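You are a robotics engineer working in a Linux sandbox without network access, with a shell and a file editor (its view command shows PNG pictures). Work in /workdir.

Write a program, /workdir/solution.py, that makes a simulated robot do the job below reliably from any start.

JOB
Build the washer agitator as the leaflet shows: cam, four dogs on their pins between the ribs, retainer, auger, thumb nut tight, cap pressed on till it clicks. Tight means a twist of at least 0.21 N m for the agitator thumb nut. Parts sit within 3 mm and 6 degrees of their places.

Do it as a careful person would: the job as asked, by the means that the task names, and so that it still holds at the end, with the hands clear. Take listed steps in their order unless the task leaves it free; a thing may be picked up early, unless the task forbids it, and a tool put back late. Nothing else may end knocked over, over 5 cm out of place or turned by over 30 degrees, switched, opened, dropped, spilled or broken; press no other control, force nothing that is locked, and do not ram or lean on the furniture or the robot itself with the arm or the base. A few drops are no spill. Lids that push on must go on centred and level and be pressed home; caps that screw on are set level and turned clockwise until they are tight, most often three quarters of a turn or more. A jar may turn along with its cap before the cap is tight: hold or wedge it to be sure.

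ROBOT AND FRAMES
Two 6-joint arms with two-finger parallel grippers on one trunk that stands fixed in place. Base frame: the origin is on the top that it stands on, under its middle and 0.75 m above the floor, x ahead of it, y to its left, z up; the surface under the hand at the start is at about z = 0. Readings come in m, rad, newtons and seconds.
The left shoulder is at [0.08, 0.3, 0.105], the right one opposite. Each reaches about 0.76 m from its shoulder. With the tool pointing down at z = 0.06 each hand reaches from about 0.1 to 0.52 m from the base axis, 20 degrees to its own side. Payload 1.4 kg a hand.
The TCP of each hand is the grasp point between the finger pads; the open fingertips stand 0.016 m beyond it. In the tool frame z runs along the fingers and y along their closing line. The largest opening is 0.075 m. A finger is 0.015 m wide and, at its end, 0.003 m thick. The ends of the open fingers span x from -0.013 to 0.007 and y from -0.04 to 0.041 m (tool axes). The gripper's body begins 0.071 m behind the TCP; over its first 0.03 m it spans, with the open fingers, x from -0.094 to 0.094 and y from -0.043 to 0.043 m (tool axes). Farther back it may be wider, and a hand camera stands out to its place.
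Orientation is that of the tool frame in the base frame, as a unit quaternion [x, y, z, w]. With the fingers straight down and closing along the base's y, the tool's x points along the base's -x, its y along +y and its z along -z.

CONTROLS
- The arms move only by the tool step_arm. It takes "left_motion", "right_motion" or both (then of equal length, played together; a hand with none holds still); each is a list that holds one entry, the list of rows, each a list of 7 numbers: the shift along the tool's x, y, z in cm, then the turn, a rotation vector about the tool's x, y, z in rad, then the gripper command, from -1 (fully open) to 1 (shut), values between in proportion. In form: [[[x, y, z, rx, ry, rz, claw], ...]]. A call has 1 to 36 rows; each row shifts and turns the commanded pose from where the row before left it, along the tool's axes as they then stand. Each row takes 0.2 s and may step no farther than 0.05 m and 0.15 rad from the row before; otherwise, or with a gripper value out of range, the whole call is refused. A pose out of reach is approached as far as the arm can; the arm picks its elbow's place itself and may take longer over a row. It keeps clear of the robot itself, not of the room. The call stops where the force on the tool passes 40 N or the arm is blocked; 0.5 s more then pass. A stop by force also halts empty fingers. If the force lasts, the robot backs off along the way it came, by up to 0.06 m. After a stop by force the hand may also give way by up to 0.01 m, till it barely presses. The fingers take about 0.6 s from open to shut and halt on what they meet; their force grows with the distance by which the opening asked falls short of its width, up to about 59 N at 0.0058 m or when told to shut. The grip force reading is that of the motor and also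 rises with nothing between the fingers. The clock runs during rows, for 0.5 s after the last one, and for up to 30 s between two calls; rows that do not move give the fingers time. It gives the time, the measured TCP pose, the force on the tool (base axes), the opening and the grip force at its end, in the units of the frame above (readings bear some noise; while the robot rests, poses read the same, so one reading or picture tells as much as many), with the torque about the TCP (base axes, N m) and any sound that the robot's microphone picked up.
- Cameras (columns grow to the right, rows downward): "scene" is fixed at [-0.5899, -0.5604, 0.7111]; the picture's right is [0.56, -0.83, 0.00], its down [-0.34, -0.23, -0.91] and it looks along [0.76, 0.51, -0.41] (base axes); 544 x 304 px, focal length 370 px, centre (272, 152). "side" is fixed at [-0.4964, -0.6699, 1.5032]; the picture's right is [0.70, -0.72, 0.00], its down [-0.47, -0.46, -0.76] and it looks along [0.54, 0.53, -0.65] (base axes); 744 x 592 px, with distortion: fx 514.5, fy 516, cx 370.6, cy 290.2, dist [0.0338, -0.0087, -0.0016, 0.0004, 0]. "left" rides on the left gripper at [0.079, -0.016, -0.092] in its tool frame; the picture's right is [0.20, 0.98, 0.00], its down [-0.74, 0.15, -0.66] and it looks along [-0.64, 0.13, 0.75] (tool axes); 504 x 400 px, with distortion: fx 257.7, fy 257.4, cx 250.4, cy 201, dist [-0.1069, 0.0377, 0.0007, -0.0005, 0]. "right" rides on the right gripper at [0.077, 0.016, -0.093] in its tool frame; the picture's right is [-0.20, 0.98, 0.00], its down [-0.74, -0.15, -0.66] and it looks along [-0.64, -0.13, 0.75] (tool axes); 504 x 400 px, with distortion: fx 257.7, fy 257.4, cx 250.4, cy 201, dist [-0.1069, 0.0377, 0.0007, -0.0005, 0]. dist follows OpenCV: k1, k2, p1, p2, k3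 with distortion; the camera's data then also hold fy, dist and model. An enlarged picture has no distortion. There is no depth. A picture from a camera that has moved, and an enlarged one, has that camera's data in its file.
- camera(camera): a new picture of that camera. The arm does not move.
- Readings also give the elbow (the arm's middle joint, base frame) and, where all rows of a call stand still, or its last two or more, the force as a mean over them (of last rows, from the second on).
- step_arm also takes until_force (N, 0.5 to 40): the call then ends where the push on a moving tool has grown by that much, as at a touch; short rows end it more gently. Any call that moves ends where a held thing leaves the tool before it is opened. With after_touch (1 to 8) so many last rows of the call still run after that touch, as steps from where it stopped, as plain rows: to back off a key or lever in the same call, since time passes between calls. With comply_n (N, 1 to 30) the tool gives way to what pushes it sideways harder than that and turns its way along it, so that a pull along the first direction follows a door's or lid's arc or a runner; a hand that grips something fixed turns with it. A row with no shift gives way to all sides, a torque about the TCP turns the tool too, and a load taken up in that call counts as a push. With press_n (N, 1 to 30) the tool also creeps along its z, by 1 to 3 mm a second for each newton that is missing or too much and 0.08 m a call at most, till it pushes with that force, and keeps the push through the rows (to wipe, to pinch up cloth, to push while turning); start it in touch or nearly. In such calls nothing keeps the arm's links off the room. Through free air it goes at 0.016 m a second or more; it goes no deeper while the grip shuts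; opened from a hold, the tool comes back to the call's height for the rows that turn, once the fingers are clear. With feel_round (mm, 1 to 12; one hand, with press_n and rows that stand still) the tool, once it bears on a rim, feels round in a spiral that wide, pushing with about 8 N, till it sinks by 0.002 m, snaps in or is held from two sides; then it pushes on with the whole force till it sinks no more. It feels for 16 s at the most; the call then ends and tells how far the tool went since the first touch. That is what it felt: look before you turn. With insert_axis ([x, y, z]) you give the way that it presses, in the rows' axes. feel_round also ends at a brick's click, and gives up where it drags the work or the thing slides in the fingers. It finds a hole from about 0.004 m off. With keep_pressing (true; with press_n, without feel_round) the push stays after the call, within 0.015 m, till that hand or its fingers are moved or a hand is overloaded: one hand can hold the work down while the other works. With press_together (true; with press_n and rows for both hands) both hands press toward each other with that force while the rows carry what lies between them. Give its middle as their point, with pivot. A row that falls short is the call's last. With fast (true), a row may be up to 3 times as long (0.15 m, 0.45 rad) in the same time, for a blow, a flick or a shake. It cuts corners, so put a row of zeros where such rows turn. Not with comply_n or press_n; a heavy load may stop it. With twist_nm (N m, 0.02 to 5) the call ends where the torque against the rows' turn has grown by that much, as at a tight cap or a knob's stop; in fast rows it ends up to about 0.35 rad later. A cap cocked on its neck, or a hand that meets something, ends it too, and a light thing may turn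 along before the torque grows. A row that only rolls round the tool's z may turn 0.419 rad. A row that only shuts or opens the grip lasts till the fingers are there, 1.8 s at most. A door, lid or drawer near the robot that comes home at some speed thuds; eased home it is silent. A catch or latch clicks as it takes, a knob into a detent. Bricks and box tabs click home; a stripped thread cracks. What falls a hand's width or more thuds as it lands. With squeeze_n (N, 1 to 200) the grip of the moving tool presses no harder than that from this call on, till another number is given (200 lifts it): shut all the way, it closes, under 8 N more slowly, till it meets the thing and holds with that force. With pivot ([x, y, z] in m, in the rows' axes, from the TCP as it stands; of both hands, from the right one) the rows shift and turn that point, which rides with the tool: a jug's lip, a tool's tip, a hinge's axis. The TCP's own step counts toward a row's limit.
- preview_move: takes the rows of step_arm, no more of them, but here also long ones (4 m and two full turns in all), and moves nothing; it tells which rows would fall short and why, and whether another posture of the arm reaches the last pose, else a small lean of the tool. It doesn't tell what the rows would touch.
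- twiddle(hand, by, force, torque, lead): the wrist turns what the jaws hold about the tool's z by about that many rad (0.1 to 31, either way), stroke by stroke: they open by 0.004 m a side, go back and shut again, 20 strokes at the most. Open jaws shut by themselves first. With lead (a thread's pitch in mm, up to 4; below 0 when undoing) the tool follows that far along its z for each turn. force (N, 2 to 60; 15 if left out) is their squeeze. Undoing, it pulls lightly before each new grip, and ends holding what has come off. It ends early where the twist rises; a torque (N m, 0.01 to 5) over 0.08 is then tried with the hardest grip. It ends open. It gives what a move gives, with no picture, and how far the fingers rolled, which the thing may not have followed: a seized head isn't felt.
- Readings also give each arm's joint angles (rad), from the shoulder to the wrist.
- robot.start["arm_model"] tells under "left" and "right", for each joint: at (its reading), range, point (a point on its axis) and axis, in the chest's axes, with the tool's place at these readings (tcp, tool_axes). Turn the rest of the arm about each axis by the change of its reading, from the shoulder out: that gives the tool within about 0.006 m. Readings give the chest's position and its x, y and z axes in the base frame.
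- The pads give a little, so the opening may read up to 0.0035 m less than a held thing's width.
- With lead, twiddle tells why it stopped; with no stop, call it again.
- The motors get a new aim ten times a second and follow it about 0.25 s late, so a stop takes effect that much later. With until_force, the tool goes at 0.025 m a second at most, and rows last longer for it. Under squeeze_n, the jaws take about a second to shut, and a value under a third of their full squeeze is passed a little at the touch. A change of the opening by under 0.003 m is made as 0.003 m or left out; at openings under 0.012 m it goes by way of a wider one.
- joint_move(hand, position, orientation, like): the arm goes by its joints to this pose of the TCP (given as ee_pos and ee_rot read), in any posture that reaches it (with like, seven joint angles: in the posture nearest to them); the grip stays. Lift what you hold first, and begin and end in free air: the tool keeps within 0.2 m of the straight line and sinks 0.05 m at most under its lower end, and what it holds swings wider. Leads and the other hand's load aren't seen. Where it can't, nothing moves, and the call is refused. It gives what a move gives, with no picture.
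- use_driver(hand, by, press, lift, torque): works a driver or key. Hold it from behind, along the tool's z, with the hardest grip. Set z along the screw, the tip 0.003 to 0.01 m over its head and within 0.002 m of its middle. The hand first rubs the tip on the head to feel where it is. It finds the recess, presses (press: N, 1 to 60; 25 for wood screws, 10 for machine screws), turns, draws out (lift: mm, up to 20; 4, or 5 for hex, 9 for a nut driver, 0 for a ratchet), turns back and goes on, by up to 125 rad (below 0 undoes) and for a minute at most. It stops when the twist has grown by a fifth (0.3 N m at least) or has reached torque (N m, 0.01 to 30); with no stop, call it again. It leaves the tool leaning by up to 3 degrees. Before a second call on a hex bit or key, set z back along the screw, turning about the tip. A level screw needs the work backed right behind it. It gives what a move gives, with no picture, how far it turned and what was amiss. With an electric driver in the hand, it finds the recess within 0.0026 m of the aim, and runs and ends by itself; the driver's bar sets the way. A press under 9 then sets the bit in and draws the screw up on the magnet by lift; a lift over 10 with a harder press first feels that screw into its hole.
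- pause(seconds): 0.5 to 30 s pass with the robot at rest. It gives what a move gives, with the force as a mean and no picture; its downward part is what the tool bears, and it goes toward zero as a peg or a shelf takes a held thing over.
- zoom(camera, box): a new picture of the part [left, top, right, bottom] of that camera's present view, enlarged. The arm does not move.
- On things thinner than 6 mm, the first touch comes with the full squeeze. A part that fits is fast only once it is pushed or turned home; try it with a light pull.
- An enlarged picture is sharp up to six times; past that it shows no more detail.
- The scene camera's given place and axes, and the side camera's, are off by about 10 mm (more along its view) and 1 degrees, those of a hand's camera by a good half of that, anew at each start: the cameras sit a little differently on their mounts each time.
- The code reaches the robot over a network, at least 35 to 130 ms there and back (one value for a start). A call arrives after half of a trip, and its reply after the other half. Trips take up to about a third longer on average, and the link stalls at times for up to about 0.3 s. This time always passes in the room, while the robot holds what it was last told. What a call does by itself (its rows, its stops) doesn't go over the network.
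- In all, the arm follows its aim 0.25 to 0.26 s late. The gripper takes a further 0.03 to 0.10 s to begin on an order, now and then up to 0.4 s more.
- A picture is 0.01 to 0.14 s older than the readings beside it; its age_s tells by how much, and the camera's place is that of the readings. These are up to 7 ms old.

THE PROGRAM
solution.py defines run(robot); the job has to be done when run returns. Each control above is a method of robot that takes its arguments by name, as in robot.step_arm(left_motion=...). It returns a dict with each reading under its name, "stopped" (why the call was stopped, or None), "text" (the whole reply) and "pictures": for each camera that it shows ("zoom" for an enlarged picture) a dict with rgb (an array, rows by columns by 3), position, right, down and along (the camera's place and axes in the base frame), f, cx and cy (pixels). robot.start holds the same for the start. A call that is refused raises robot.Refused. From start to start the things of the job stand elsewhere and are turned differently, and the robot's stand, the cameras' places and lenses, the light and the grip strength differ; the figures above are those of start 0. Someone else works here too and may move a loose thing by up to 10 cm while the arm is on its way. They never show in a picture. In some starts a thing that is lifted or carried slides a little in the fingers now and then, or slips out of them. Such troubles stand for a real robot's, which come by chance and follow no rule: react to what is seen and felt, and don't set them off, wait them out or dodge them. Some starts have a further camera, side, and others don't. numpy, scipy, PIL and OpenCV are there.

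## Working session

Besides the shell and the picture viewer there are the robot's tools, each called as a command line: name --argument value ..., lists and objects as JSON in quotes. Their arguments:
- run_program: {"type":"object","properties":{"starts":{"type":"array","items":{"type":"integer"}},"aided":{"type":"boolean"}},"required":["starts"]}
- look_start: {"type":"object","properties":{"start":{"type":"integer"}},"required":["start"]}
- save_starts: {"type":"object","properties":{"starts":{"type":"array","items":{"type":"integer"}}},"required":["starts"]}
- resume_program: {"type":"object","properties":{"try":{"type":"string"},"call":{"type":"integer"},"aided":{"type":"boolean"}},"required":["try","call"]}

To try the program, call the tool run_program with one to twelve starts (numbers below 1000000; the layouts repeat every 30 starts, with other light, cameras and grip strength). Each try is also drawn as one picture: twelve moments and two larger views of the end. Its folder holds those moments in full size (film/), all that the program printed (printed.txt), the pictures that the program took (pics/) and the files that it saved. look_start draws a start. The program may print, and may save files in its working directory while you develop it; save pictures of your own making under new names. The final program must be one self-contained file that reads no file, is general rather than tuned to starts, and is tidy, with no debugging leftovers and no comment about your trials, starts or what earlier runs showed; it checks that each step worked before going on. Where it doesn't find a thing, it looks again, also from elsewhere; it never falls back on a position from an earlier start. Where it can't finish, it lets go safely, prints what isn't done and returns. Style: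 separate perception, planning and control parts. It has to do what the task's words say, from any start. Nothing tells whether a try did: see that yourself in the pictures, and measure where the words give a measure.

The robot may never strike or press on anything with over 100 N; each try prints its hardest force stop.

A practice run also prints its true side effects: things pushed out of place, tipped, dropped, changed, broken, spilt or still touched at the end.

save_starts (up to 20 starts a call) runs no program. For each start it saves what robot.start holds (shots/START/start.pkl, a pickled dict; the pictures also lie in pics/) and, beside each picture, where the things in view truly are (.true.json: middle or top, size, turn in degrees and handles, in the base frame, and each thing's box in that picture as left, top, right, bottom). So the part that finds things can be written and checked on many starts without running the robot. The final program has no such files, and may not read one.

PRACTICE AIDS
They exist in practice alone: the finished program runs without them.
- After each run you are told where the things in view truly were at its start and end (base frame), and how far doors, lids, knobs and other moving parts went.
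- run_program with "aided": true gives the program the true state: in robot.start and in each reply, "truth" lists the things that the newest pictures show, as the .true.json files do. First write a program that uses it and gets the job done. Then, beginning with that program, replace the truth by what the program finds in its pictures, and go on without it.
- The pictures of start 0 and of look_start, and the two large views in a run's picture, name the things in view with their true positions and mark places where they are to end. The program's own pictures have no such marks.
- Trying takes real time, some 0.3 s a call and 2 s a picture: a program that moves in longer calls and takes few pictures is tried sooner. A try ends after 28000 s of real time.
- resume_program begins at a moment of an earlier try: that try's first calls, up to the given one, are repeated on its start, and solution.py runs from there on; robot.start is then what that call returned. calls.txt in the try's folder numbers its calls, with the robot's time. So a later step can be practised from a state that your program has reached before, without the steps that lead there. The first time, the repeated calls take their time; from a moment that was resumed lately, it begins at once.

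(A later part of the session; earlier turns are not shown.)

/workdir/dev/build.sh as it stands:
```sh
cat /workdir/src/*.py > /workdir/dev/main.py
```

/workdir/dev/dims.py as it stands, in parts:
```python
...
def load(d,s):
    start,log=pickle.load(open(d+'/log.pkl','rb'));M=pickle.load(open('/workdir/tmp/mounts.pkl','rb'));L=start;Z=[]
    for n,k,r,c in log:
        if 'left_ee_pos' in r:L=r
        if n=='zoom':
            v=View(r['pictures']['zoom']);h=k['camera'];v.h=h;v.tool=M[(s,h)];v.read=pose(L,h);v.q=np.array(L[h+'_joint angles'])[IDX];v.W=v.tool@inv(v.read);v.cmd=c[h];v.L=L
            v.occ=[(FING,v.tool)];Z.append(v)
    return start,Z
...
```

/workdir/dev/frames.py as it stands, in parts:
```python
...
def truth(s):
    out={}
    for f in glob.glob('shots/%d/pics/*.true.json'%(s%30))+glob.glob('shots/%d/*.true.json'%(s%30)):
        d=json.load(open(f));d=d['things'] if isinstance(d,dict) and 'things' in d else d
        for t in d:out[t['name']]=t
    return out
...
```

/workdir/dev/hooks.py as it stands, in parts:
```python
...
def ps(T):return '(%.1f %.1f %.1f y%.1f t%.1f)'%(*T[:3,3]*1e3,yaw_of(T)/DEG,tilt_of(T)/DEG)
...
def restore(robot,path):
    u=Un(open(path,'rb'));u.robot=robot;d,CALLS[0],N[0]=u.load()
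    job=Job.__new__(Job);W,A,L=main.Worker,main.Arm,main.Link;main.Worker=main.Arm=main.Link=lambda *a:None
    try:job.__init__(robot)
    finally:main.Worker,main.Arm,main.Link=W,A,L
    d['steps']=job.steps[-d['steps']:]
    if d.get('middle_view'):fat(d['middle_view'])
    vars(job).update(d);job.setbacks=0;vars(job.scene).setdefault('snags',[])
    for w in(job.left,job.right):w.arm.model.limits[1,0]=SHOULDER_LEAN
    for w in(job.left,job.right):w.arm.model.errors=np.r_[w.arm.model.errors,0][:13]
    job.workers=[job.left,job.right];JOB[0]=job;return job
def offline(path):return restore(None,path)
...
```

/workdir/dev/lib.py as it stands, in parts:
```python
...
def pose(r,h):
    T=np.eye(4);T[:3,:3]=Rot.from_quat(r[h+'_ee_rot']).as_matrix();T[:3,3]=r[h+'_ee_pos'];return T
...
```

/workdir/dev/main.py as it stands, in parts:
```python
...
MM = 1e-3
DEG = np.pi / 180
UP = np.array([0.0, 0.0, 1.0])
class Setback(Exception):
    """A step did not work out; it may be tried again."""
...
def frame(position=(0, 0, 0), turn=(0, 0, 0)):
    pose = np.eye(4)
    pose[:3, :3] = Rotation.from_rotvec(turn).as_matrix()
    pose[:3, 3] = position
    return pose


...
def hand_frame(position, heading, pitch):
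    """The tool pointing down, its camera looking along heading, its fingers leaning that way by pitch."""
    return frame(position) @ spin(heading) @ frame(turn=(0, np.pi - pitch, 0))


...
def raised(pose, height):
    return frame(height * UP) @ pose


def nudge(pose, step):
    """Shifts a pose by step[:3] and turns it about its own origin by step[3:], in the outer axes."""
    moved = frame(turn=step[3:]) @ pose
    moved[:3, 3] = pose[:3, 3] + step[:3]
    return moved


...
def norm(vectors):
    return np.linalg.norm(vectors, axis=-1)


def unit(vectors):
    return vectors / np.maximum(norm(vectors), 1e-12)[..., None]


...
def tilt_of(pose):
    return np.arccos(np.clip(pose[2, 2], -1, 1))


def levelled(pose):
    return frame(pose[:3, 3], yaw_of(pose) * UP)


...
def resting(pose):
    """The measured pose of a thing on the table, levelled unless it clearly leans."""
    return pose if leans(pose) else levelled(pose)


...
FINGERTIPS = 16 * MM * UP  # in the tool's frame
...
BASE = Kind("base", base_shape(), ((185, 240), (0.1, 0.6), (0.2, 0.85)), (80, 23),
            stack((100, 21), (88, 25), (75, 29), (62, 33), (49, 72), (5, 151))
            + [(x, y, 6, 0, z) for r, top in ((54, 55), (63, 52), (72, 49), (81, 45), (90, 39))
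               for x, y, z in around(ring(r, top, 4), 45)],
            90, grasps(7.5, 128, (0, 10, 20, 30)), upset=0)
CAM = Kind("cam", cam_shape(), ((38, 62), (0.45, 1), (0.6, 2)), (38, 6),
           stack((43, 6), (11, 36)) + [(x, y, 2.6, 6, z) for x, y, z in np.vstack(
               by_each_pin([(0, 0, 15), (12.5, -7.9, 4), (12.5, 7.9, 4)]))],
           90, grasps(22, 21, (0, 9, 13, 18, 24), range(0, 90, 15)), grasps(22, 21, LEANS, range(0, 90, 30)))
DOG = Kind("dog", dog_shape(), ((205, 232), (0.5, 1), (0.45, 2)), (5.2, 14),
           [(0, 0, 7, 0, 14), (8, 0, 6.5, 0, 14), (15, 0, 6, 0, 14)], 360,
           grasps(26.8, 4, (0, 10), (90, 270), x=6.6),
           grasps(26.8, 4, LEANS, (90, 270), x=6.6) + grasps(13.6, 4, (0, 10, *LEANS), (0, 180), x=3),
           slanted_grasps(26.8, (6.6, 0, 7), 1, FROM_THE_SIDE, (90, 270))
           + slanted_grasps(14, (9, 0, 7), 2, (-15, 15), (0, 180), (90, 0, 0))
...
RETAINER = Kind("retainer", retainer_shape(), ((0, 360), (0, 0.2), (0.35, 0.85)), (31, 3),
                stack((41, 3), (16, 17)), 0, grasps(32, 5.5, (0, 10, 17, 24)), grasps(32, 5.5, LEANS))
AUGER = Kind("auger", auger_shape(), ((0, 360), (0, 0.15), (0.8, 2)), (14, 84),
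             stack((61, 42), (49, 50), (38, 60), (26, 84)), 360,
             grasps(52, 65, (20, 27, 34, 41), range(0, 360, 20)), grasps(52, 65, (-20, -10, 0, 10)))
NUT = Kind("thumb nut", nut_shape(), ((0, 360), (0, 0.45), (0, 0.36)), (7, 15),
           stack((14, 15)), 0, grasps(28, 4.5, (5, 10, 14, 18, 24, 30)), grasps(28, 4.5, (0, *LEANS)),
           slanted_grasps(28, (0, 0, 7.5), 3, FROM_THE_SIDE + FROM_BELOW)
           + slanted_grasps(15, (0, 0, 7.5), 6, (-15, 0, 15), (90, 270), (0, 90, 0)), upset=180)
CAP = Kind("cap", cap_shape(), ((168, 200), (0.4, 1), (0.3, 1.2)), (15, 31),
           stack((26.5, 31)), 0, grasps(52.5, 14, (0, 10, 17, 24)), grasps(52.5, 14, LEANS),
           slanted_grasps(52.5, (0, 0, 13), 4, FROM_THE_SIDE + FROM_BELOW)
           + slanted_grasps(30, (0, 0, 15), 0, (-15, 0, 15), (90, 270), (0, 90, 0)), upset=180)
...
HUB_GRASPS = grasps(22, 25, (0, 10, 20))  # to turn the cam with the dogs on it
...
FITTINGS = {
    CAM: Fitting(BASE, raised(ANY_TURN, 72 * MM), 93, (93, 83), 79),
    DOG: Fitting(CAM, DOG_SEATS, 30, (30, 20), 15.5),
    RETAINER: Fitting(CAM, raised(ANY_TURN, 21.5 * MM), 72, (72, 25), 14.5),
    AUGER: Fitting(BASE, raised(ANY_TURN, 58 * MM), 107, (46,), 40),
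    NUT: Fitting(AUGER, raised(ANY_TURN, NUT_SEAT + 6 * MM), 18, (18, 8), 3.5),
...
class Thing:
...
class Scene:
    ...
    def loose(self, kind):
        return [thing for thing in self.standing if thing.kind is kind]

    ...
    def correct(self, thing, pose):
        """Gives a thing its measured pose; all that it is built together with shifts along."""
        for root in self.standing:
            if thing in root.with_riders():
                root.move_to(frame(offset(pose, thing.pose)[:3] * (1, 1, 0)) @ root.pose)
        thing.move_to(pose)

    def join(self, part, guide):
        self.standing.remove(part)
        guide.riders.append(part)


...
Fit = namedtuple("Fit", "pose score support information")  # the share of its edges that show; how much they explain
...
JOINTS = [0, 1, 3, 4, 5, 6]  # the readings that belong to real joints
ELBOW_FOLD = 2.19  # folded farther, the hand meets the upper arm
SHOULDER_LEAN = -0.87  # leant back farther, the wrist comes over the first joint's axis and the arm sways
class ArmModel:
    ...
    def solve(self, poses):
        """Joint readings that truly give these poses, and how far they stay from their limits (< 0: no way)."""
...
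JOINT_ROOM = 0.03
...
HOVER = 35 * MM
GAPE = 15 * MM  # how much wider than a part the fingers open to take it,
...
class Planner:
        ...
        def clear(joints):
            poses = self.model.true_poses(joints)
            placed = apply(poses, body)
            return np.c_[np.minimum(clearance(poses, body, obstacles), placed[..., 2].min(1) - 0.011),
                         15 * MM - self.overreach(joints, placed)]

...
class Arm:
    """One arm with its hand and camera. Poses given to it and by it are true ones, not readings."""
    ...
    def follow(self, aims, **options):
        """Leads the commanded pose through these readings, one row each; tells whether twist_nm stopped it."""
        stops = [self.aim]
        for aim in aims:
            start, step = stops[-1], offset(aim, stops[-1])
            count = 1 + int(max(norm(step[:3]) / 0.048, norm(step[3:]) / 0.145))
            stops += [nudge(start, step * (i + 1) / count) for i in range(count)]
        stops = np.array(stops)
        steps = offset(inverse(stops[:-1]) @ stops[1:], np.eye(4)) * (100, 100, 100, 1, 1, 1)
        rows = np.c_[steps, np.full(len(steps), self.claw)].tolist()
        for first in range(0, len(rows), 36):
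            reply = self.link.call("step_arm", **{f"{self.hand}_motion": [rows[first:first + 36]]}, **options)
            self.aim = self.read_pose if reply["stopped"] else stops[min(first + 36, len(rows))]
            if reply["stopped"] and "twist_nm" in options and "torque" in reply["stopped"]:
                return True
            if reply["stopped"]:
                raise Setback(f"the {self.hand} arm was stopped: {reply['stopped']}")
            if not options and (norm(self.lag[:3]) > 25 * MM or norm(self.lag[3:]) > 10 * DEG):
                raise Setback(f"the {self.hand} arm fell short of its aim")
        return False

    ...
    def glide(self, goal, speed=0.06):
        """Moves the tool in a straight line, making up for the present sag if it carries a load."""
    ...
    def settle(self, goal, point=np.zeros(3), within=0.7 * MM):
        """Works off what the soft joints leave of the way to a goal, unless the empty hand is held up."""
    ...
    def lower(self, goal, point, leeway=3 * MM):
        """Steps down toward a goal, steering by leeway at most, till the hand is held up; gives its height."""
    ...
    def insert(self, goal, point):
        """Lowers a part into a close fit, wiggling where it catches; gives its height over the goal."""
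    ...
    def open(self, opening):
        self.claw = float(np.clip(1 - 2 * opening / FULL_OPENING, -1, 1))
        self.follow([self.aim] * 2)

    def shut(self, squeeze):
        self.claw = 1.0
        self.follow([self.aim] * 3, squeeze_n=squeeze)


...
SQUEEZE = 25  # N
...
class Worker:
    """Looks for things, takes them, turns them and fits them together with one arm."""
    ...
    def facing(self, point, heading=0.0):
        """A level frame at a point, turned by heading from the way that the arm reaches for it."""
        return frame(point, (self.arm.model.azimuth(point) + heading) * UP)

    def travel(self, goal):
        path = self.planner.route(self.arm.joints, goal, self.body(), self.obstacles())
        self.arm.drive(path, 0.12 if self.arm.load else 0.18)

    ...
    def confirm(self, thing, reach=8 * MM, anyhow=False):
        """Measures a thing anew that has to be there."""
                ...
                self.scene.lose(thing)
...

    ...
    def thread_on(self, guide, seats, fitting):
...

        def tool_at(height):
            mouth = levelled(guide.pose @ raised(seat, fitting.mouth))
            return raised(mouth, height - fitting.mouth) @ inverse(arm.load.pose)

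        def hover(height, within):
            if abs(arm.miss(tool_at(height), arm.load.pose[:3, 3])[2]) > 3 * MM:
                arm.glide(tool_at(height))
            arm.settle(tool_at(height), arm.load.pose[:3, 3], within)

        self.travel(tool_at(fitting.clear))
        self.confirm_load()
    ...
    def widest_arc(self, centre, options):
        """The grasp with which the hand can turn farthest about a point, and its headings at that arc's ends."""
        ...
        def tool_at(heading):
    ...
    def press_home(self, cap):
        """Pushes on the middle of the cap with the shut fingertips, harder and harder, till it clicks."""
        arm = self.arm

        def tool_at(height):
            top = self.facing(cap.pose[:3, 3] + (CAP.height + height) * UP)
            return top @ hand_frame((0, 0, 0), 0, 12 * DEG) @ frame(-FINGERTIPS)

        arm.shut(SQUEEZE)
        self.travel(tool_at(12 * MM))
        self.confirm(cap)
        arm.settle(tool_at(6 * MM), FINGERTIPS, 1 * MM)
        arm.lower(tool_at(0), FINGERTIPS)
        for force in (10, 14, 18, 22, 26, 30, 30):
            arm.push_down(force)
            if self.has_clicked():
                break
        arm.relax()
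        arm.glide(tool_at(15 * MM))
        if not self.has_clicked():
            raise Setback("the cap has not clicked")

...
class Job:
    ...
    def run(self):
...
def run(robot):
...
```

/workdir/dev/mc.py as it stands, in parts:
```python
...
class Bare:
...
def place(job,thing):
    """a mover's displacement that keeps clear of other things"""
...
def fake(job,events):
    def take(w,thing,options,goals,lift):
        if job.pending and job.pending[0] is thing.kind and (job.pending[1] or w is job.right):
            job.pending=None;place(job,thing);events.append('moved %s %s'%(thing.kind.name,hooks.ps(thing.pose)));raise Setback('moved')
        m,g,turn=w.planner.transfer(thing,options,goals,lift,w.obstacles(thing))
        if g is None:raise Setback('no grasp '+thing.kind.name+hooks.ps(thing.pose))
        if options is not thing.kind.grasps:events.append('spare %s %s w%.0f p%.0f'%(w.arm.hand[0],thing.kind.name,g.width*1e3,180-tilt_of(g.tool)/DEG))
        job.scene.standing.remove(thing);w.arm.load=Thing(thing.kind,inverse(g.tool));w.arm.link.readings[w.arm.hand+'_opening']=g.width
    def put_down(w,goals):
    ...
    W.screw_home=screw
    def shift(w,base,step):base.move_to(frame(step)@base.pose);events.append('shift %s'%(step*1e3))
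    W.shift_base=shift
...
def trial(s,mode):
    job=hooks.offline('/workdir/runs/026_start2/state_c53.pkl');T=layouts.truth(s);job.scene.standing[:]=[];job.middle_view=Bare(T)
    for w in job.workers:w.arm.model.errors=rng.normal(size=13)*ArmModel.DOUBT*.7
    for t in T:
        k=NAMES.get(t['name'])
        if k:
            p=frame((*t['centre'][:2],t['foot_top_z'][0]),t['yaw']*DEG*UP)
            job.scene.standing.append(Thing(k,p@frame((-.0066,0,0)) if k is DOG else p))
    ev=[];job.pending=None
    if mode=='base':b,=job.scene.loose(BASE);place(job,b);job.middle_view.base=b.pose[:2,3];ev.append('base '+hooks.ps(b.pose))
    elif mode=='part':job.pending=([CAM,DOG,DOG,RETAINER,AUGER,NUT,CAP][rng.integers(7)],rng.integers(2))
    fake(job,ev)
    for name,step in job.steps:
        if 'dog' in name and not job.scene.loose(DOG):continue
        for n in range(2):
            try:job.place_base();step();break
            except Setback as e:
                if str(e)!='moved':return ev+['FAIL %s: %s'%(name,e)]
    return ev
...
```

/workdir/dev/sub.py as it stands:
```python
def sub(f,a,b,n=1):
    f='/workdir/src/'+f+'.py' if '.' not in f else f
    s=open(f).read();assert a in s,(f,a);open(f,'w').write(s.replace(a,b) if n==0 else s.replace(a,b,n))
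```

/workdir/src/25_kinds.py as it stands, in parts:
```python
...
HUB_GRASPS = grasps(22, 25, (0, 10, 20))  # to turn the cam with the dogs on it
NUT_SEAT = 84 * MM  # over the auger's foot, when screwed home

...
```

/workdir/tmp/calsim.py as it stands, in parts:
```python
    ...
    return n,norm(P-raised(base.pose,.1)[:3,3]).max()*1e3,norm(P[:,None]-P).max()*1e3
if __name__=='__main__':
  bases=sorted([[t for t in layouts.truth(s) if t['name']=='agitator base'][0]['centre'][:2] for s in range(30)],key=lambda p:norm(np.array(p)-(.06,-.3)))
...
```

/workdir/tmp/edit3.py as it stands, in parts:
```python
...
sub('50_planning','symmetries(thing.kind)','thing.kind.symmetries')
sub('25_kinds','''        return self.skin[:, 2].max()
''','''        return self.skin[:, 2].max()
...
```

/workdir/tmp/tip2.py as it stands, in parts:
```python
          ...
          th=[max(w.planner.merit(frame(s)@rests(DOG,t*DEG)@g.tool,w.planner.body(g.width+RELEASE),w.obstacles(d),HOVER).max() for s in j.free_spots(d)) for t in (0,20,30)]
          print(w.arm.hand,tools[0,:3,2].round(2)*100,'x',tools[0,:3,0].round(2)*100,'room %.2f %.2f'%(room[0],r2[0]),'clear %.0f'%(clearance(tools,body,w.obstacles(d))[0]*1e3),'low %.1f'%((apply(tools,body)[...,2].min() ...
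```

```bash
cd /workdir; cat > tmp/e38.py <<'E'
import sys;sys.path.insert(0,'/workdir/dev')
from sub import sub
sub('70_skills',"""            planned = thing.pose = thing.pose @ turn
            arm.open(grasp.width + GAPE)
            self.travel(raised(planned @ grasp.tool, HOVER))
""","""            planned = thing.pose = thing.pose @ turn
            arm.open(grasp.width + GAPE)
            self.travel(raised(resting(planned) @ grasp.tool, HOVER))
""")
sub('40_model',"""ELBOW_FOLD = 2.19  # folded farther, the hand meets the upper arm
""","""ELBOW_RANGE = (0.5, 2.19)  # from nearly stretched, to where the hand meets the upper arm
""")
sub('40_model',"self.limits[1, 0], self.limits[2, 1] = SHOULDER_LEAN, ELBOW_FOLD","self.limits[1, 0], self.limits[2] = SHOULDER_LEAN, ELBOW_RANGE")
E
python3 tmp/e38.py; sed -i 's/w.arm.model.limits\[1,0\]=SHOULDER_LEAN/w.arm.model.limits[1,0]=SHOULDER_LEAN;w.arm.model.limits[2]=ELBOW_RANGE/' dev/hooks.py; sh dev/build.sh
cat > dev/kin.py <<'E'
"""kinematic dry run of the whole job (real planning and routes; perfect arm, noisy fake sight), with things moved"""
import sys;sys.path.insert(0,'/workdir/dev')
import main;from main import *
orig={n:getattr(Arm,n) for n in vars(Arm) if callable(getattr(Arm,n))};origW={n:getattr(Worker,n) for n in vars(Worker) if callable(getattr(Worker,n))};origA=Job.attempt
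import hooks,layouts,time,mc,traceback
for n,f in orig.items():setattr(Arm,n,f)
for n,f in origW.items():setattr(Worker,n,f)
Job.attempt=origA
rng=mc.rng;EV=[];S={}
def say(*a):
    e=sys.exc_info()[2];where=''
    if e:where='<'+'/'.join(f.name for f in traceback.extract_tb(e)[2:])+'>'
    t=' '.join(map(str,a))+where
    if 'moved!' not in t and 'is built' not in t:EV.append(t)
main.print=say
def put(a,pose):
    (q,),(room,)=a.model.solve(pose[None]);r=a.link.readings
    if room==-1:EV.append('UNREACHED %s in %s'%(hooks.ps(pose),'/'.join(f.name for f in traceback.extract_stack()[-6:-2])));return
    S['room']=min(S.get('room',1),room)
    j=np.zeros(7);j[JOINTS]=q;r[a.hand+'_joint angles']=j;r[a.hand+'_ee_pos']=pose[:3,3];r[a.hand+'_ee_rot']=Rotation.from_matrix(pose[:3,:3]).as_quat();a.aim=pose
def follow(a,aims,**o):
    put(a,aims[-1])
    if 'twist_nm' in o:S['strokes']+=1;return S['strokes']>2
    return False
Arm.follow=follow;Arm.relax=lambda a:None;Arm.twist=lambda a:.6
def opening(a,x):a.link.readings[a.hand+'_opening']=min(x,.075)
Arm.open=lambda a,x:(opening(a,x),setattr(a,'claw',0))
Arm.shut=lambda a,s:(opening(a,S.pop('w',a.opening if a.load else 0)),setattr(a,'claw',1))
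_close=Worker.close_on
def close_on(w,goal,width,*a):S['w']=width;S['fresh']=True;_close(w,goal,width,*a)
Worker.close_on=close_on
Arm.lower=lambda a,goal,point,leeway=0:(put(a,goal),0)[1]
_shift=Arm.shift_aim
Arm.shift_aim=lambda a,step,*p:None if step[2]==8*MM else _shift(a,step,*p)
Worker.has_clicked=lambda w:True
def sight(w,thing,spread=None,reach=0):
    job=S['job']
    if job.pending and job.pending[0] is thing.kind and job.pending[2](w,thing):
        job.pending=None;mc.place(job,thing);EV.append('moved %s %s'%(thing.kind.name,hooks.ps(thing.pose)))
        if thing.kind is BASE:job.middle_view.base=thing.pose[:2,3]
        raise Setback('moved!')
    p=nudge(levelled(thing.pose),rng.normal(size=6)*(.0005,.0005,.0001,.008,.008,.005));w.scene.correct(thing,p);return Fit(p,.8,0,0)
Worker.sight=sight;Worker.seen_seated=lambda *a:True
def sight_load(w):
    if S.pop('fresh',0):w.arm.load.pose=frame(rng.normal(size=3)*(.0007,0,.0012),rng.normal(size=3)*(.01,.03,.02))@w.arm.load.pose
    return True
Worker.sight_load=sight_load
_sb=Worker.shift_base
def sb(w,b,step):EV.append('shift %s'%(step*1e3));_sb(w,b,step)
Worker.shift_base=sb
def trial(s,mode):
    job=S['job']=hooks.offline('/workdir/runs/026_start2/state_c53.pkl');T=layouts.truth(s);job.scene.standing[:]=[];job.middle_view=mc.Bare(T);EV.clear();S.update(strokes=0,room=1)
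    for w in job.workers:
        w.arm.model.errors=np.zeros(13);put(w.arm,hand_frame((0.27,0.36*w.side,0.2),0,14*DEG))
    for t in T:
        k=mc.NAMES.get(t['name'])
        if k:
            p=frame((*t['centre'][:2],t['foot_top_z'][0]),t['yaw']*DEG*UP)
            job.scene.standing.append(Thing(k,p@frame((-.0066,0,0)) if k is DOG else p))
    job.pending=None
    if mode=='base':
        n=rng.integers(3,13);job.pending=(BASE,0,lambda w,t:True);b,=job.scene.loose(BASE)
        def mv(step):
            def f():
                if job.pending:job.pending=None;mc.place(job,b);job.middle_view.base=b.pose[:2,3];EV.append('base@%d %s'%(n,hooks.ps(b.pose)));raise Setback('moved!')
                step()
            return f
        i=min(rng.choice([0,0,1,2,3,4,5,6,7,8,9,10]),10);n=i;job.pending=(None,);job.steps[i]=(job.steps[i][0],mv(job.steps[i][1]))
    elif mode=='part':
        any_=rng.integers(2);job.pending=([CAM,DOG,DOG,RETAINER,AUGER,NUT,CAP][rng.integers(7)],0,lambda w,t:t in job.scene.standing and t.pose[2,3]<.02 and(any_ or w is job.right))
    job.run();return EV
if __name__=='__main__':
  for s in (map(int,sys.argv[3:]) if len(sys.argv)>3 else range(30)):
    t=time.time();ev=trial(s,sys.argv[1]);print(s,'%.0fs'%(time.time()-t),'room %.2f'%S['room'],ev,flush=True)
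E
export OMP_NUM_THREADS=1 OPENBLAS_NUM_THREADS=1; mkdir -p tmp/kin; cd tmp/kin; timeout 500 python3 /workdir/dev/kin.py base 1 0 1 2 14 2>&1 | tail -20
```

```text
0 23s room 0.00 ['base@5 (214.2 -8.0 0.0 y115.4 t0.0)']
1 22s room -0.00 ['base@6 (282.3 -179.7 0.0 y112.3 t0.0)']
2 48s room -0.00 ['base@6 (213.2 -39.5 0.0 y75.9 t0.0)']
14 38s room 0.00 ['base@0 (145.3 -55.2 0.0 y168.3 t0.0)']
```

```bash
cd /workdir/tmp/kin; export OMP_NUM_THREADS=1 OPENBLAS_NUM_THREADS=1; (for s in 11 12 13; do python3 /workdir/dev/kin.py base $s; done > base.txt 2>&1) & (for s in 21 22 23; do python3 /workdir/dev/kin.py part $s; done > part.txt 2>&1) & wait; cat base.txt part.txt | grep -c room
```

```text
Still running in the background as job /tmp/bash_jobs.1000/9209298d298c (pid 11134).
```

```bash
cd /workdir/tmp/kin; wc -l base.txt part.txt; grep -h -E "Trying|Not done|UNREACH|Error" base.txt part.txt | cut -c1-420
```

```text
  47 base.txt
  44 part.txt
  91 total
6 25s room -0.00 ['moved dog (145.8 21.5 0.0 y-143.9 t0.0)', 'Trying to fit dog 4: the dog cannot be brought to its place as it is held.<fit/fetch/put_down/best_goal>']
```

```bash
cd /workdir/tmp/kin; wc -l base.txt part.txt; grep -h -E "Trying|Not done|UNREACH|Error" base.txt part.txt | cut -c1-420; grep -h shift base.txt | cut -c1-200
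```

```text
   90 base.txt
   90 part.txt
  180 total
14 38s room -0.01 ['Trying to fit dog 1: the dog cannot be brought to its place as it is held.<fit/fetch/put_down/best_goal>', 'base@10 (266.6 -151.9 0.0 y164.7 t0.0)']
21 27s room -0.01 ['base@0 (368.1 -53.5 0.0 y-67.9 t0.0)', 'Trying to press the cap home: a pose is out of reach.<press_home/travel/route>', 'Trying to press the cap home: a pose is out of reach.<press_home/travel/route>', 'Trying to press the cap home: a pose is out of reach.<press_home/travel/route>', 'Trying to press the cap home: a pose is out of reach.<press_home/travel/route>', 'Trying to press the cap home: a 
24 20s room -0.00 ['base@0 (267.0 -52.5 0.0 y-150.5 t0.0)', 'Trying to fit the cam: the cam cannot be brought to its place as it is held.<<lambda>/fit/fetch/put_down/best_goal>']
6 25s room -0.00 ['moved dog (145.8 21.5 0.0 y-143.9 t0.0)', 'Trying to fit dog 4: the dog cannot be brought to its place as it is held.<fit/fetch/put_down/best_goal>']
17 22s room -0.01 ['Trying to fit the cam: the cam cannot be brought to its place as it is held.<fit/fetch/put_down/best_goal>', 'moved dog (151.0 141.4 0.0 y-158.0 t0.0)']
0 20s room -0.01 ['base@0 (171.7 -138.1 0.0 y80.4 t0.0)', 'shift [15. 35.  0.]']
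3 25s room -0.01 ['shift [10. 30.  0.]', 'base@5 (151.5 -103.5 0.0 y176.9 t0.0)']
7 22s room -0.00 ['base@6 (145.6 -138.6 0.0 y-98.1 t0.0)', 'shift [20. 45.  0.]']
8 32s room 0.01 ['base@5 (179.3 -179.6 0.0 y94.1 t0.0)', 'shift [25. 65.  0.]']
9 22s room -0.00 ['base@0 (175.4 -127.9 0.0 y133.9 t0.0)', 'shift [15. 25.  0.]']
12 38s room 0.00 ['base@4 (171.5 -166.2 0.0 y100.5 t0.0)', 'shift [20. 60.  0.]']
19 26s room -0.01 ['base@0 (221.8 -167.5 0.0 y148.5 t0.0)', 'shift [15. 30.  0.]']
3 18s room -0.01 ['shift [10. 30.  0.]', 'base@8 (258.7 -213.5 0.0 y162.2 t0.0)']
8 29s room -0.00 ['base@2 (173.2 -176.7 0.0 y101.1 t0.0)', 'shift [20. 70.  0.]']
3 21s room 0.00 ['shift [10. 30.  0.]', 'base@5 (296.2 -71.4 0.0 y163.0 t0.0)']
19 17s room 0.00 ['base@1 (218.9 -175.6 0.0 y171.8 t0.0)', 'shift [20. 30.  0.]']
23 17s room -0.01 ['base@3 (220.7 -242.0 0.0 y148.0 t0.0)', 'shift [45. 65.  0.]']
26 24s room 0.00 ['base@6 (153.6 -123.7 0.0 y-73.5 t0.0)', 'shift [15. 30.  0.]']
```

```bash
cd /workdir; cat > tmp/q38.py <<'E'
import sys;sys.path.insert(0,'/workdir/dev')
import main;from main import *
import hooks,layouts
B=np.array([[t for t in layouts.truth(s) if t['name']=='agitator base'][0]['centre'][:2] for s in range(30)])
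print(B.min(0)*1e3,B.max(0)*1e3);print(np.sort(norm(B-(.08,-.3)))*1e3)
job=hooks.offline('/workdir/runs/026_start2/state_c53.pkl');w=job.right;w.arm.model.errors[:]=0
np.set_printoptions(precision=2)
for r in np.arange(.30,.46,.02):
    p=np.r_[(.08,-.3)+r*unit(np.array((.5,.8))),0]
    T=np.array([w.facing(p+(.135+CAP.height+.012)*UP)@hand_frame((0,0,0),0,a*DEG)@frame(-FINGERTIPS) for a in (12,18,24,30,36)])
    g,a,b=w.widest_arc(p+.146*UP,NUT.grasps);g2,a2,b2=w.widest_arc(p+.072*UP,HUB_GRASPS);g3,_,_=w.widest_arc(p,BASE.grasps)
    rm=lambda c,g:w.arm.model.solve(raised(w.facing(c)@g.tool,.025)[None])[1][0]
    fits=[max(w.arm.model.solve(raised(frame(p+z*UP)@FITTINGS[k].seats@g_.tool,FITTINGS[k].clear))[1].max() for g_ in k.grasps) for k,z in ((CAM,0),(RETAINER,.072),(AUGER,0),(NUT,.058),(CAP,.058))]
    print('%.2f'%r,w.arm.model.solve(T)[1],'nut p%.0f arc %.0f %.2f'%(180-tilt_of(g.tool)/DEG,(a-b)/DEG,rm(p+.146*UP,g)),'hub p%.0f arc %.0f %.2f'%(180-tilt_of(g2.tool)/DEG,(a2-b2)/DEG,rm(p+.072*UP,g2)),'base %.2f'%rm(p,g3),np.array(fits))
E
python3 tmp/q38.py
```

```text
[ 177. -204.] [324. -81.]
[195.2 214.2 217.6 219.9 223.9 228.4 228.6 229.8 229.8 232.1 235.5 236.4 237.4 237.6 238.2 240.6 241.  245.8 247.  249.8 251.  251.7 255.9 256.1 258.5 262.2 266.2 267.8 280.8 310.6]
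0.30 [0.13 0.25 0.38 0.44 0.32] nut p10 arc 150 0.09 hub p0 arc 160 0.11 base 0.19 [0.33 0.39 0.49 0.45 0.33]
0.32 [0.11 0.25 0.38 0.5  0.37] nut p14 arc 150 0.16 hub p0 arc 160 0.08 base 0.17 [0.34 0.4  0.53 0.49 0.34]
0.34 [0.08 0.23 0.38 0.52 0.43] nut p24 arc 150 0.38 hub p10 arc 160 0.28 base 0.14 [0.33 0.39 0.55 0.53 0.33]
0.36 [0.05 0.21 0.36 0.52 0.5 ] nut p24 arc 140 0.37 hub p10 arc 160 0.25 base 0.11 [0.32 0.38 0.56 0.53 0.32]
0.38 [-0.01  0.18  0.35  0.51  0.58] nut p30 arc 140 0.51 hub p10 arc 160 0.21 base 0.34 [0.3  0.37 0.57 0.53 0.3 ]
0.40 [-0.1   0.13  0.32  0.49  0.66] nut p24 arc 130 0.32 hub p10 arc 160 0.15 base 0.59 [0.27 0.34 0.57 0.51 0.27]
0.42 [-1.    0.06  0.28  0.47  0.65] nut p30 arc 130 0.47 hub p20 arc 160 0.41 base 0.57 [0.23 0.31 0.56 0.49 0.23]
0.44 [-1.   -0.08  0.23  0.44  0.63] nut p30 arc 120 0.44 hub p20 arc 150 0.36 base 0.54 [0.17 0.25 0.54 0.46 0.17]
0.46 [-1.   -1.    0.14  0.39  0.6 ] nut p30 arc 110 0.40 hub p20 arc 130 0.29 base 0.50 [0.02 0.17 0.51 0.42 0.02]
```

```bash
cd /workdir; cat > tmp/e39.py <<'E'
import sys;sys.path.insert(0,'/workdir/dev')
from sub import sub
sub('70_skills',"""        def tool_at(height):
            top = self.facing(cap.pose[:3, 3] + (CAP.height + height) * UP)
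            return top @ hand_frame((0, 0, 0), 0, 12 * DEG) @ frame(-FINGERTIPS)

        arm.shut(SQUEEZE)
        self.travel(tool_at(12 * MM))
        self.confirm(cap)
        arm.settle(tool_at(6 * MM), FINGERTIPS, 1 * MM)
        arm.lower(tool_at(0), FINGERTIPS)
""","""        def over(height):
            return self.facing(cap.pose[:3, 3] + (CAP.height + height) * UP)

        _, room = arm.model.solve(over(15 * MM) @ POKES)
        poke = POKES[np.minimum(room, 2 * JOINT_ROOM).argmax()]
        arm.shut(SQUEEZE)
        self.travel(over(12 * MM) @ poke)
        self.confirm(cap)
        arm.settle(over(6 * MM) @ poke, FINGERTIPS, 1 * MM)
        arm.lower(over(0) @ poke, FINGERTIPS)
""")
sub('70_skills',"        arm.glide(tool_at(15 * MM))\n        if not self.has_clicked","        arm.glide(over(15 * MM) @ poke)\n        if not self.has_clicked")
sub('25_kinds',"""NUT_SEAT = 84""","""POKES = np.array([hand_frame((0, 0, 0), 0, pitch * DEG) @ frame(-FINGERTIPS) for pitch in (12, 18, 24)])  # to press
NUT_SEAT = 84""")
E
python3 tmp/e39.py; sh dev/build.sh; grep -n "HEARD snap" -A1 runs/037_start*/log.txt | grep push_down | cut -c1-120; grep -n "== .*press the cap" runs/037_start*/log.txt | cut -c1-80; cat solution.py
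```

```text
runs/037_start100/log.txt-313-   c704-704 push_down 18 (273.7 -161.3 181.0 y-147.0 t163.6) F [-0.7 -0.7 19.4]
runs/037_start109/log.txt-305-   c675-675 push_down 14 (225.0 -124.4 180.9 y-133.3 t164.3) F [-0.7  0.4 15.9]
runs/037_start78/log.txt-359-   c809-809 push_down 18 (178.6 -83.1 181.7 y-118.6 t164.0) F [-0.9 -1.7 20.2]
runs/037_start88/log.txt-311-   c736-736 push_down 22 (241.9 -135.0 178.2 y-137.8 t162.6) F [-2.4 -2.1 23. ]
runs/037_start89/log.txt-361-   c822-822 push_down 18 (244.6 -112.9 185.2 y-134.6 t163.2) F [-1.  -1.4 19.7]
runs/037_start90/log.txt-329-   c771-771 push_down 10 (229.2 -103.0 181.2 y-130.8 t165.9) F [-0.3 -1.9 11. ]
runs/037_start91/log.txt-315-   c744-744 push_down 26 (251.4 -117.2 176.0 y-136.2 t161.6) F [-4.3 -2.9 28.6]
runs/037_start92/log.txt-327-   c788-788 push_down 18 (209.1 -96.2 179.8 y-126.0 t164.0) F [-1.3 -2.2 18.8]
runs/037_start93/log.txt-329-   c760-760 push_down 18 (230.7 -122.8 181.5 y-133.8 t164.3) F [-1.9 -2.7 20.3]
runs/037_start94/log.txt-312-   c695-695 push_down 14 (177.1 -107.4 181.1 y-121.4 t165.0) F [-0.1 -0.7 16.6]
runs/037_start97/log.txt-331-   c770-770 push_down 22 (240.1 -129.8 178.6 y-136.7 t163.2) F [-1.5 -2.1 23.2]
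runs/037_start100/log.txt:305:== c692 press the cap home t=1005 cpu=117 wall=10:
runs/037_start109/log.txt:298:== c659 press the cap home t=994 cpu=111 wall=10:3
runs/037_start78/log.txt:351:== c797 press the cap home t=1183 cpu=151 wall=10:4
runs/037_start88/log.txt:302:== c722 press the cap home t=1010 cpu=120 wall=10:4
runs/037_start89/log.txt:353:== c811 press the cap home t=1140 cpu=116 wall=10:4
runs/037_start90/log.txt:323:== c761 press the cap home t=1134 cpu=122 wall=10:4
runs/037_start91/log.txt:305:== c730 press the cap home t=1066 cpu=115 wall=10:4
runs/037_start92/log.txt:319:== c775 press the cap home t=1122 cpu=138 wall=10:4
runs/037_start93/log.txt:321:== c747 press the cap home t=1067 cpu=133 wall=10:4
runs/037_start94/log.txt:305:== c684 press the cap home t=985 cpu=131 wall=10:37
runs/037_start97/log.txt:322:== c757 press the cap home t=1089 cpu=141 wall=10:4
import sys; sys.path.insert(0,'/workdir/dev')
from hooks import *
```

```bash
cd /workdir; grep -h "HEARD snap" -A1 runs/0*/log.txt | grep push_down | awk '{print $3}' | sort -n | uniq -c; cat > solution.py <<'E'
import sys; sys.path.insert(0,'/workdir/dev')
from hooks import *
import main
def run(robot):
    main.POKES=main.POKES[2:]
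    job=restore(robot,'/workdir/runs/037_start91/state_c730.pkl'); job.run()
E
```

```text
      3 10
     20 14
     22 18
     18 22
      2 26
```

resume_program --try "037_start91" --call 730 --aided true

```text
start 91: the program ran to its end; ended at 1098 s after 18 calls; force stops 0; side effects: none; picture: runs/038_start91/film.png
truly, at the start (base frame, m): agitator base middle [0.256, -0.114, 0.076], turned 99.0 degrees; agitator cam middle [0.276, 0.253, 0.026], turned -90.0 degrees; agitator dog middle [0.373, 0.273, 0.015], turned 0.0 degrees; agitator dog middle [0.373, 0.221, 0.015], turned 0.0 degrees; agitator dog middle [0.384, 0.178, 0.015], turned 173.0 degrees; agitator dog middle [0.394, 0.134, 0.015], turned -172.0 degrees; dog retainer middle [0.276, 0.137, 0.017], turned -90.0 degrees; agitator auger middle [0.285, -0.426, 0.05], turned -63.0 degrees; agitator thumb nut middle [0.285, -0.544, 0.016], turned -41.0 degrees; agitator cap middle [0.387, -0.514, 0.024], turned 141.0 degrees; dog parts board middle [0.32, 0.195, 0.006], turned -90.0 degrees; auger parts board middle [0.303, -0.462, 0.006], turned -63.0 degrees; spray bottle middle [0.606, -0.433, 0.135], turned 21.0 degrees; washing machine agitator leaflet middle [0.589, -0.092, 0.133], turned -93.0 degrees; dish sponge middle [0.646, 0.213, 0.016]; carrot top middle [0.548, -0.555, 0.012], turned -157.0 degrees
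truly, at the end (base frame, m): agitator base middle [0.256, -0.114, 0.076], turned 99.0 degrees; agitator cam middle [0.256, -0.114, 0.09], turned 12.0 degrees; agitator dog middle [0.243, -0.085, 0.085], turned 176.0 degrees; agitator dog middle [0.285, -0.101, 0.085], turned 85.0 degrees; agitator dog middle [0.227, -0.126, 0.085], turned -93.0 degrees; agitator dog middle [0.268, -0.142, 0.085], turned -3.0 degrees; dog retainer middle [0.255, -0.113, 0.102], turned -93.0 degrees; agitator auger middle [0.256, -0.114, 0.1], turned -100.0 degrees; agitator thumb nut middle [0.256, -0.114, 0.15], turned 58.0 degrees; agitator cap middle [0.256, -0.114, 0.15], turned -177.0 degrees; auger parts board middle [0.303, -0.462, 0.006], turned -63.0 degrees; dog parts board middle [0.32, 0.195, 0.006], turned -90.0 degrees; spray bottle middle [0.606, -0.433, 0.135], turned 21.0 degrees; carrot top middle [0.548, -0.555, 0.012], turned -157.0 degrees; celery stub middle [0.544, -0.597, 0.012], turned -37.0 degrees; scrap saucer middle [0.559, -0.579, 0.01], turned -7.0 degrees
c748 The agitator is built.
```

```bash
cd /workdir; cat runs/038_start91/log.txt | cut -c1-170; grep -A12 "== .*press the cap" runs/037_start91/log.txt | cut -c1-170
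```

```text
== c730 press the cap home t=1066 cpu=1 wall=12:04:46 rss=113
   c731-731 shut 0.0 mm 0 N
  #149 c733 sight cap 0.73 (255.6 -113.6 135.4 y40.6 t0.3) d [ 0.6 -0.2  0.1] [0.3 0.2 0.7] 0.3s
   c734-735 settle [-0.3 -0.2 -1.3  2.1  1.3 -0.7] lag [-0.3 -0.1  2.6]
   c736-739 lower [-0.5 -0.2 -3.1 -9.  12.8 -0.4] lag [0.5 0.4 8.5] F [-0.9  1.4  5.8]
   c740-740 push_down 10 (250.6 -118.1 182.8 y-136.3 t153.2) F [-2.8 -1.7 12.7]
   c741-741 push_down 14 (250.5 -117.8 181.4 y-136.4 t151.8) F [-4.3 -2.8 15.5]
   c742-742 push_down 18 (250.8 -117.2 179.1 y-136.4 t150.6) F [-5.6 -4.2 19.8]
  c743 HEARD snap
   c743-743 push_down 22 (249.6 -118.3 177.6 y-136.3 t149.7) F [-5.3 -6.1 24.2]
  #150 c746 sight cap 0.80 (255.7 -113.7 134.1 y40.6 t0.4) d [ 0.1 -0.1 -1.3] [ 0.4  0.1 -0. ] 0.3s
  #151 c747 sight auger 0.80 (255.4 -113.4 58.1 y-97.5 t0.3) d [-0.3  0.3 -0.2] [ 0.2  0.2 -0.4] 0.3s
   c746-747 check_seat [  0.    0.   -1.2   0.4  -0.4 137.8] base [ 256 -114   76] y99.0 t0; cam [ 256 -114   90] y12.0 t0; dog [243 -85  85] y176.0 t0; dog [ 285 -101   
== c747 take the hands away t=1094 cpu=3 wall=12:06:32 rss=138
!! c748 The agitator is built.
== c730 press the cap home t=1066 cpu=115 wall=10:42:46 rss=213
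   c731-731 shut 0.0 mm 0 N
  #149 c733 sight cap 0.71 (255.3 -113.4 135.0 y38.7 t0.3) d [ 0.2 -0.  -0.3] [ 0.2  0.3 -1.3] 0.3s
   c734-735 settle [-0.4 -0.2 -1.2 -5.2  4.2  2.5] lag [-1.3 -0.1  2.7]
   c736-739 lower [-0.8 -0.2 -2.1 -6.3  8.3 -3.7] lag [0.6 0.1 7.6] F [1.7 1.2 6.2]
   c740-740 push_down 10 (252.8 -115.7 182.8 y-136.1 t165.6) F [-0.2  1.3 12.8]
   c741-741 push_down 14 (252.8 -116.1 182.4 y-136.2 t164.6) F [-1.1 -1.3 15.8]
   c742-742 push_down 18 (252.7 -116.2 181.6 y-136.1 t163.3) F [-1.3 -0.3 20.2]
   c743-743 push_down 22 (252.6 -115.9 178.6 y-136.1 t162.3) F [-2.4 -1.6 23.2]
  c744 HEARD snap
   c744-744 push_down 26 (251.4 -117.2 176.0 y-136.2 t161.6) F [-4.3 -2.9 28.6]
  #150 c747 sight cap 0.81 (255.2 -113.5 133.8 y39.2 t0.3) d [-0.1 -0.1 -1.2] [0.3 0.1 0.5] 0.3s
  #151 c748 sight auger 0.81 (255.0 -113.3 57.5 y-98.2 t0.2) d [-0.2  0.3 -0.8] [ 0.2  0.1 -1.1] 0.4s
```

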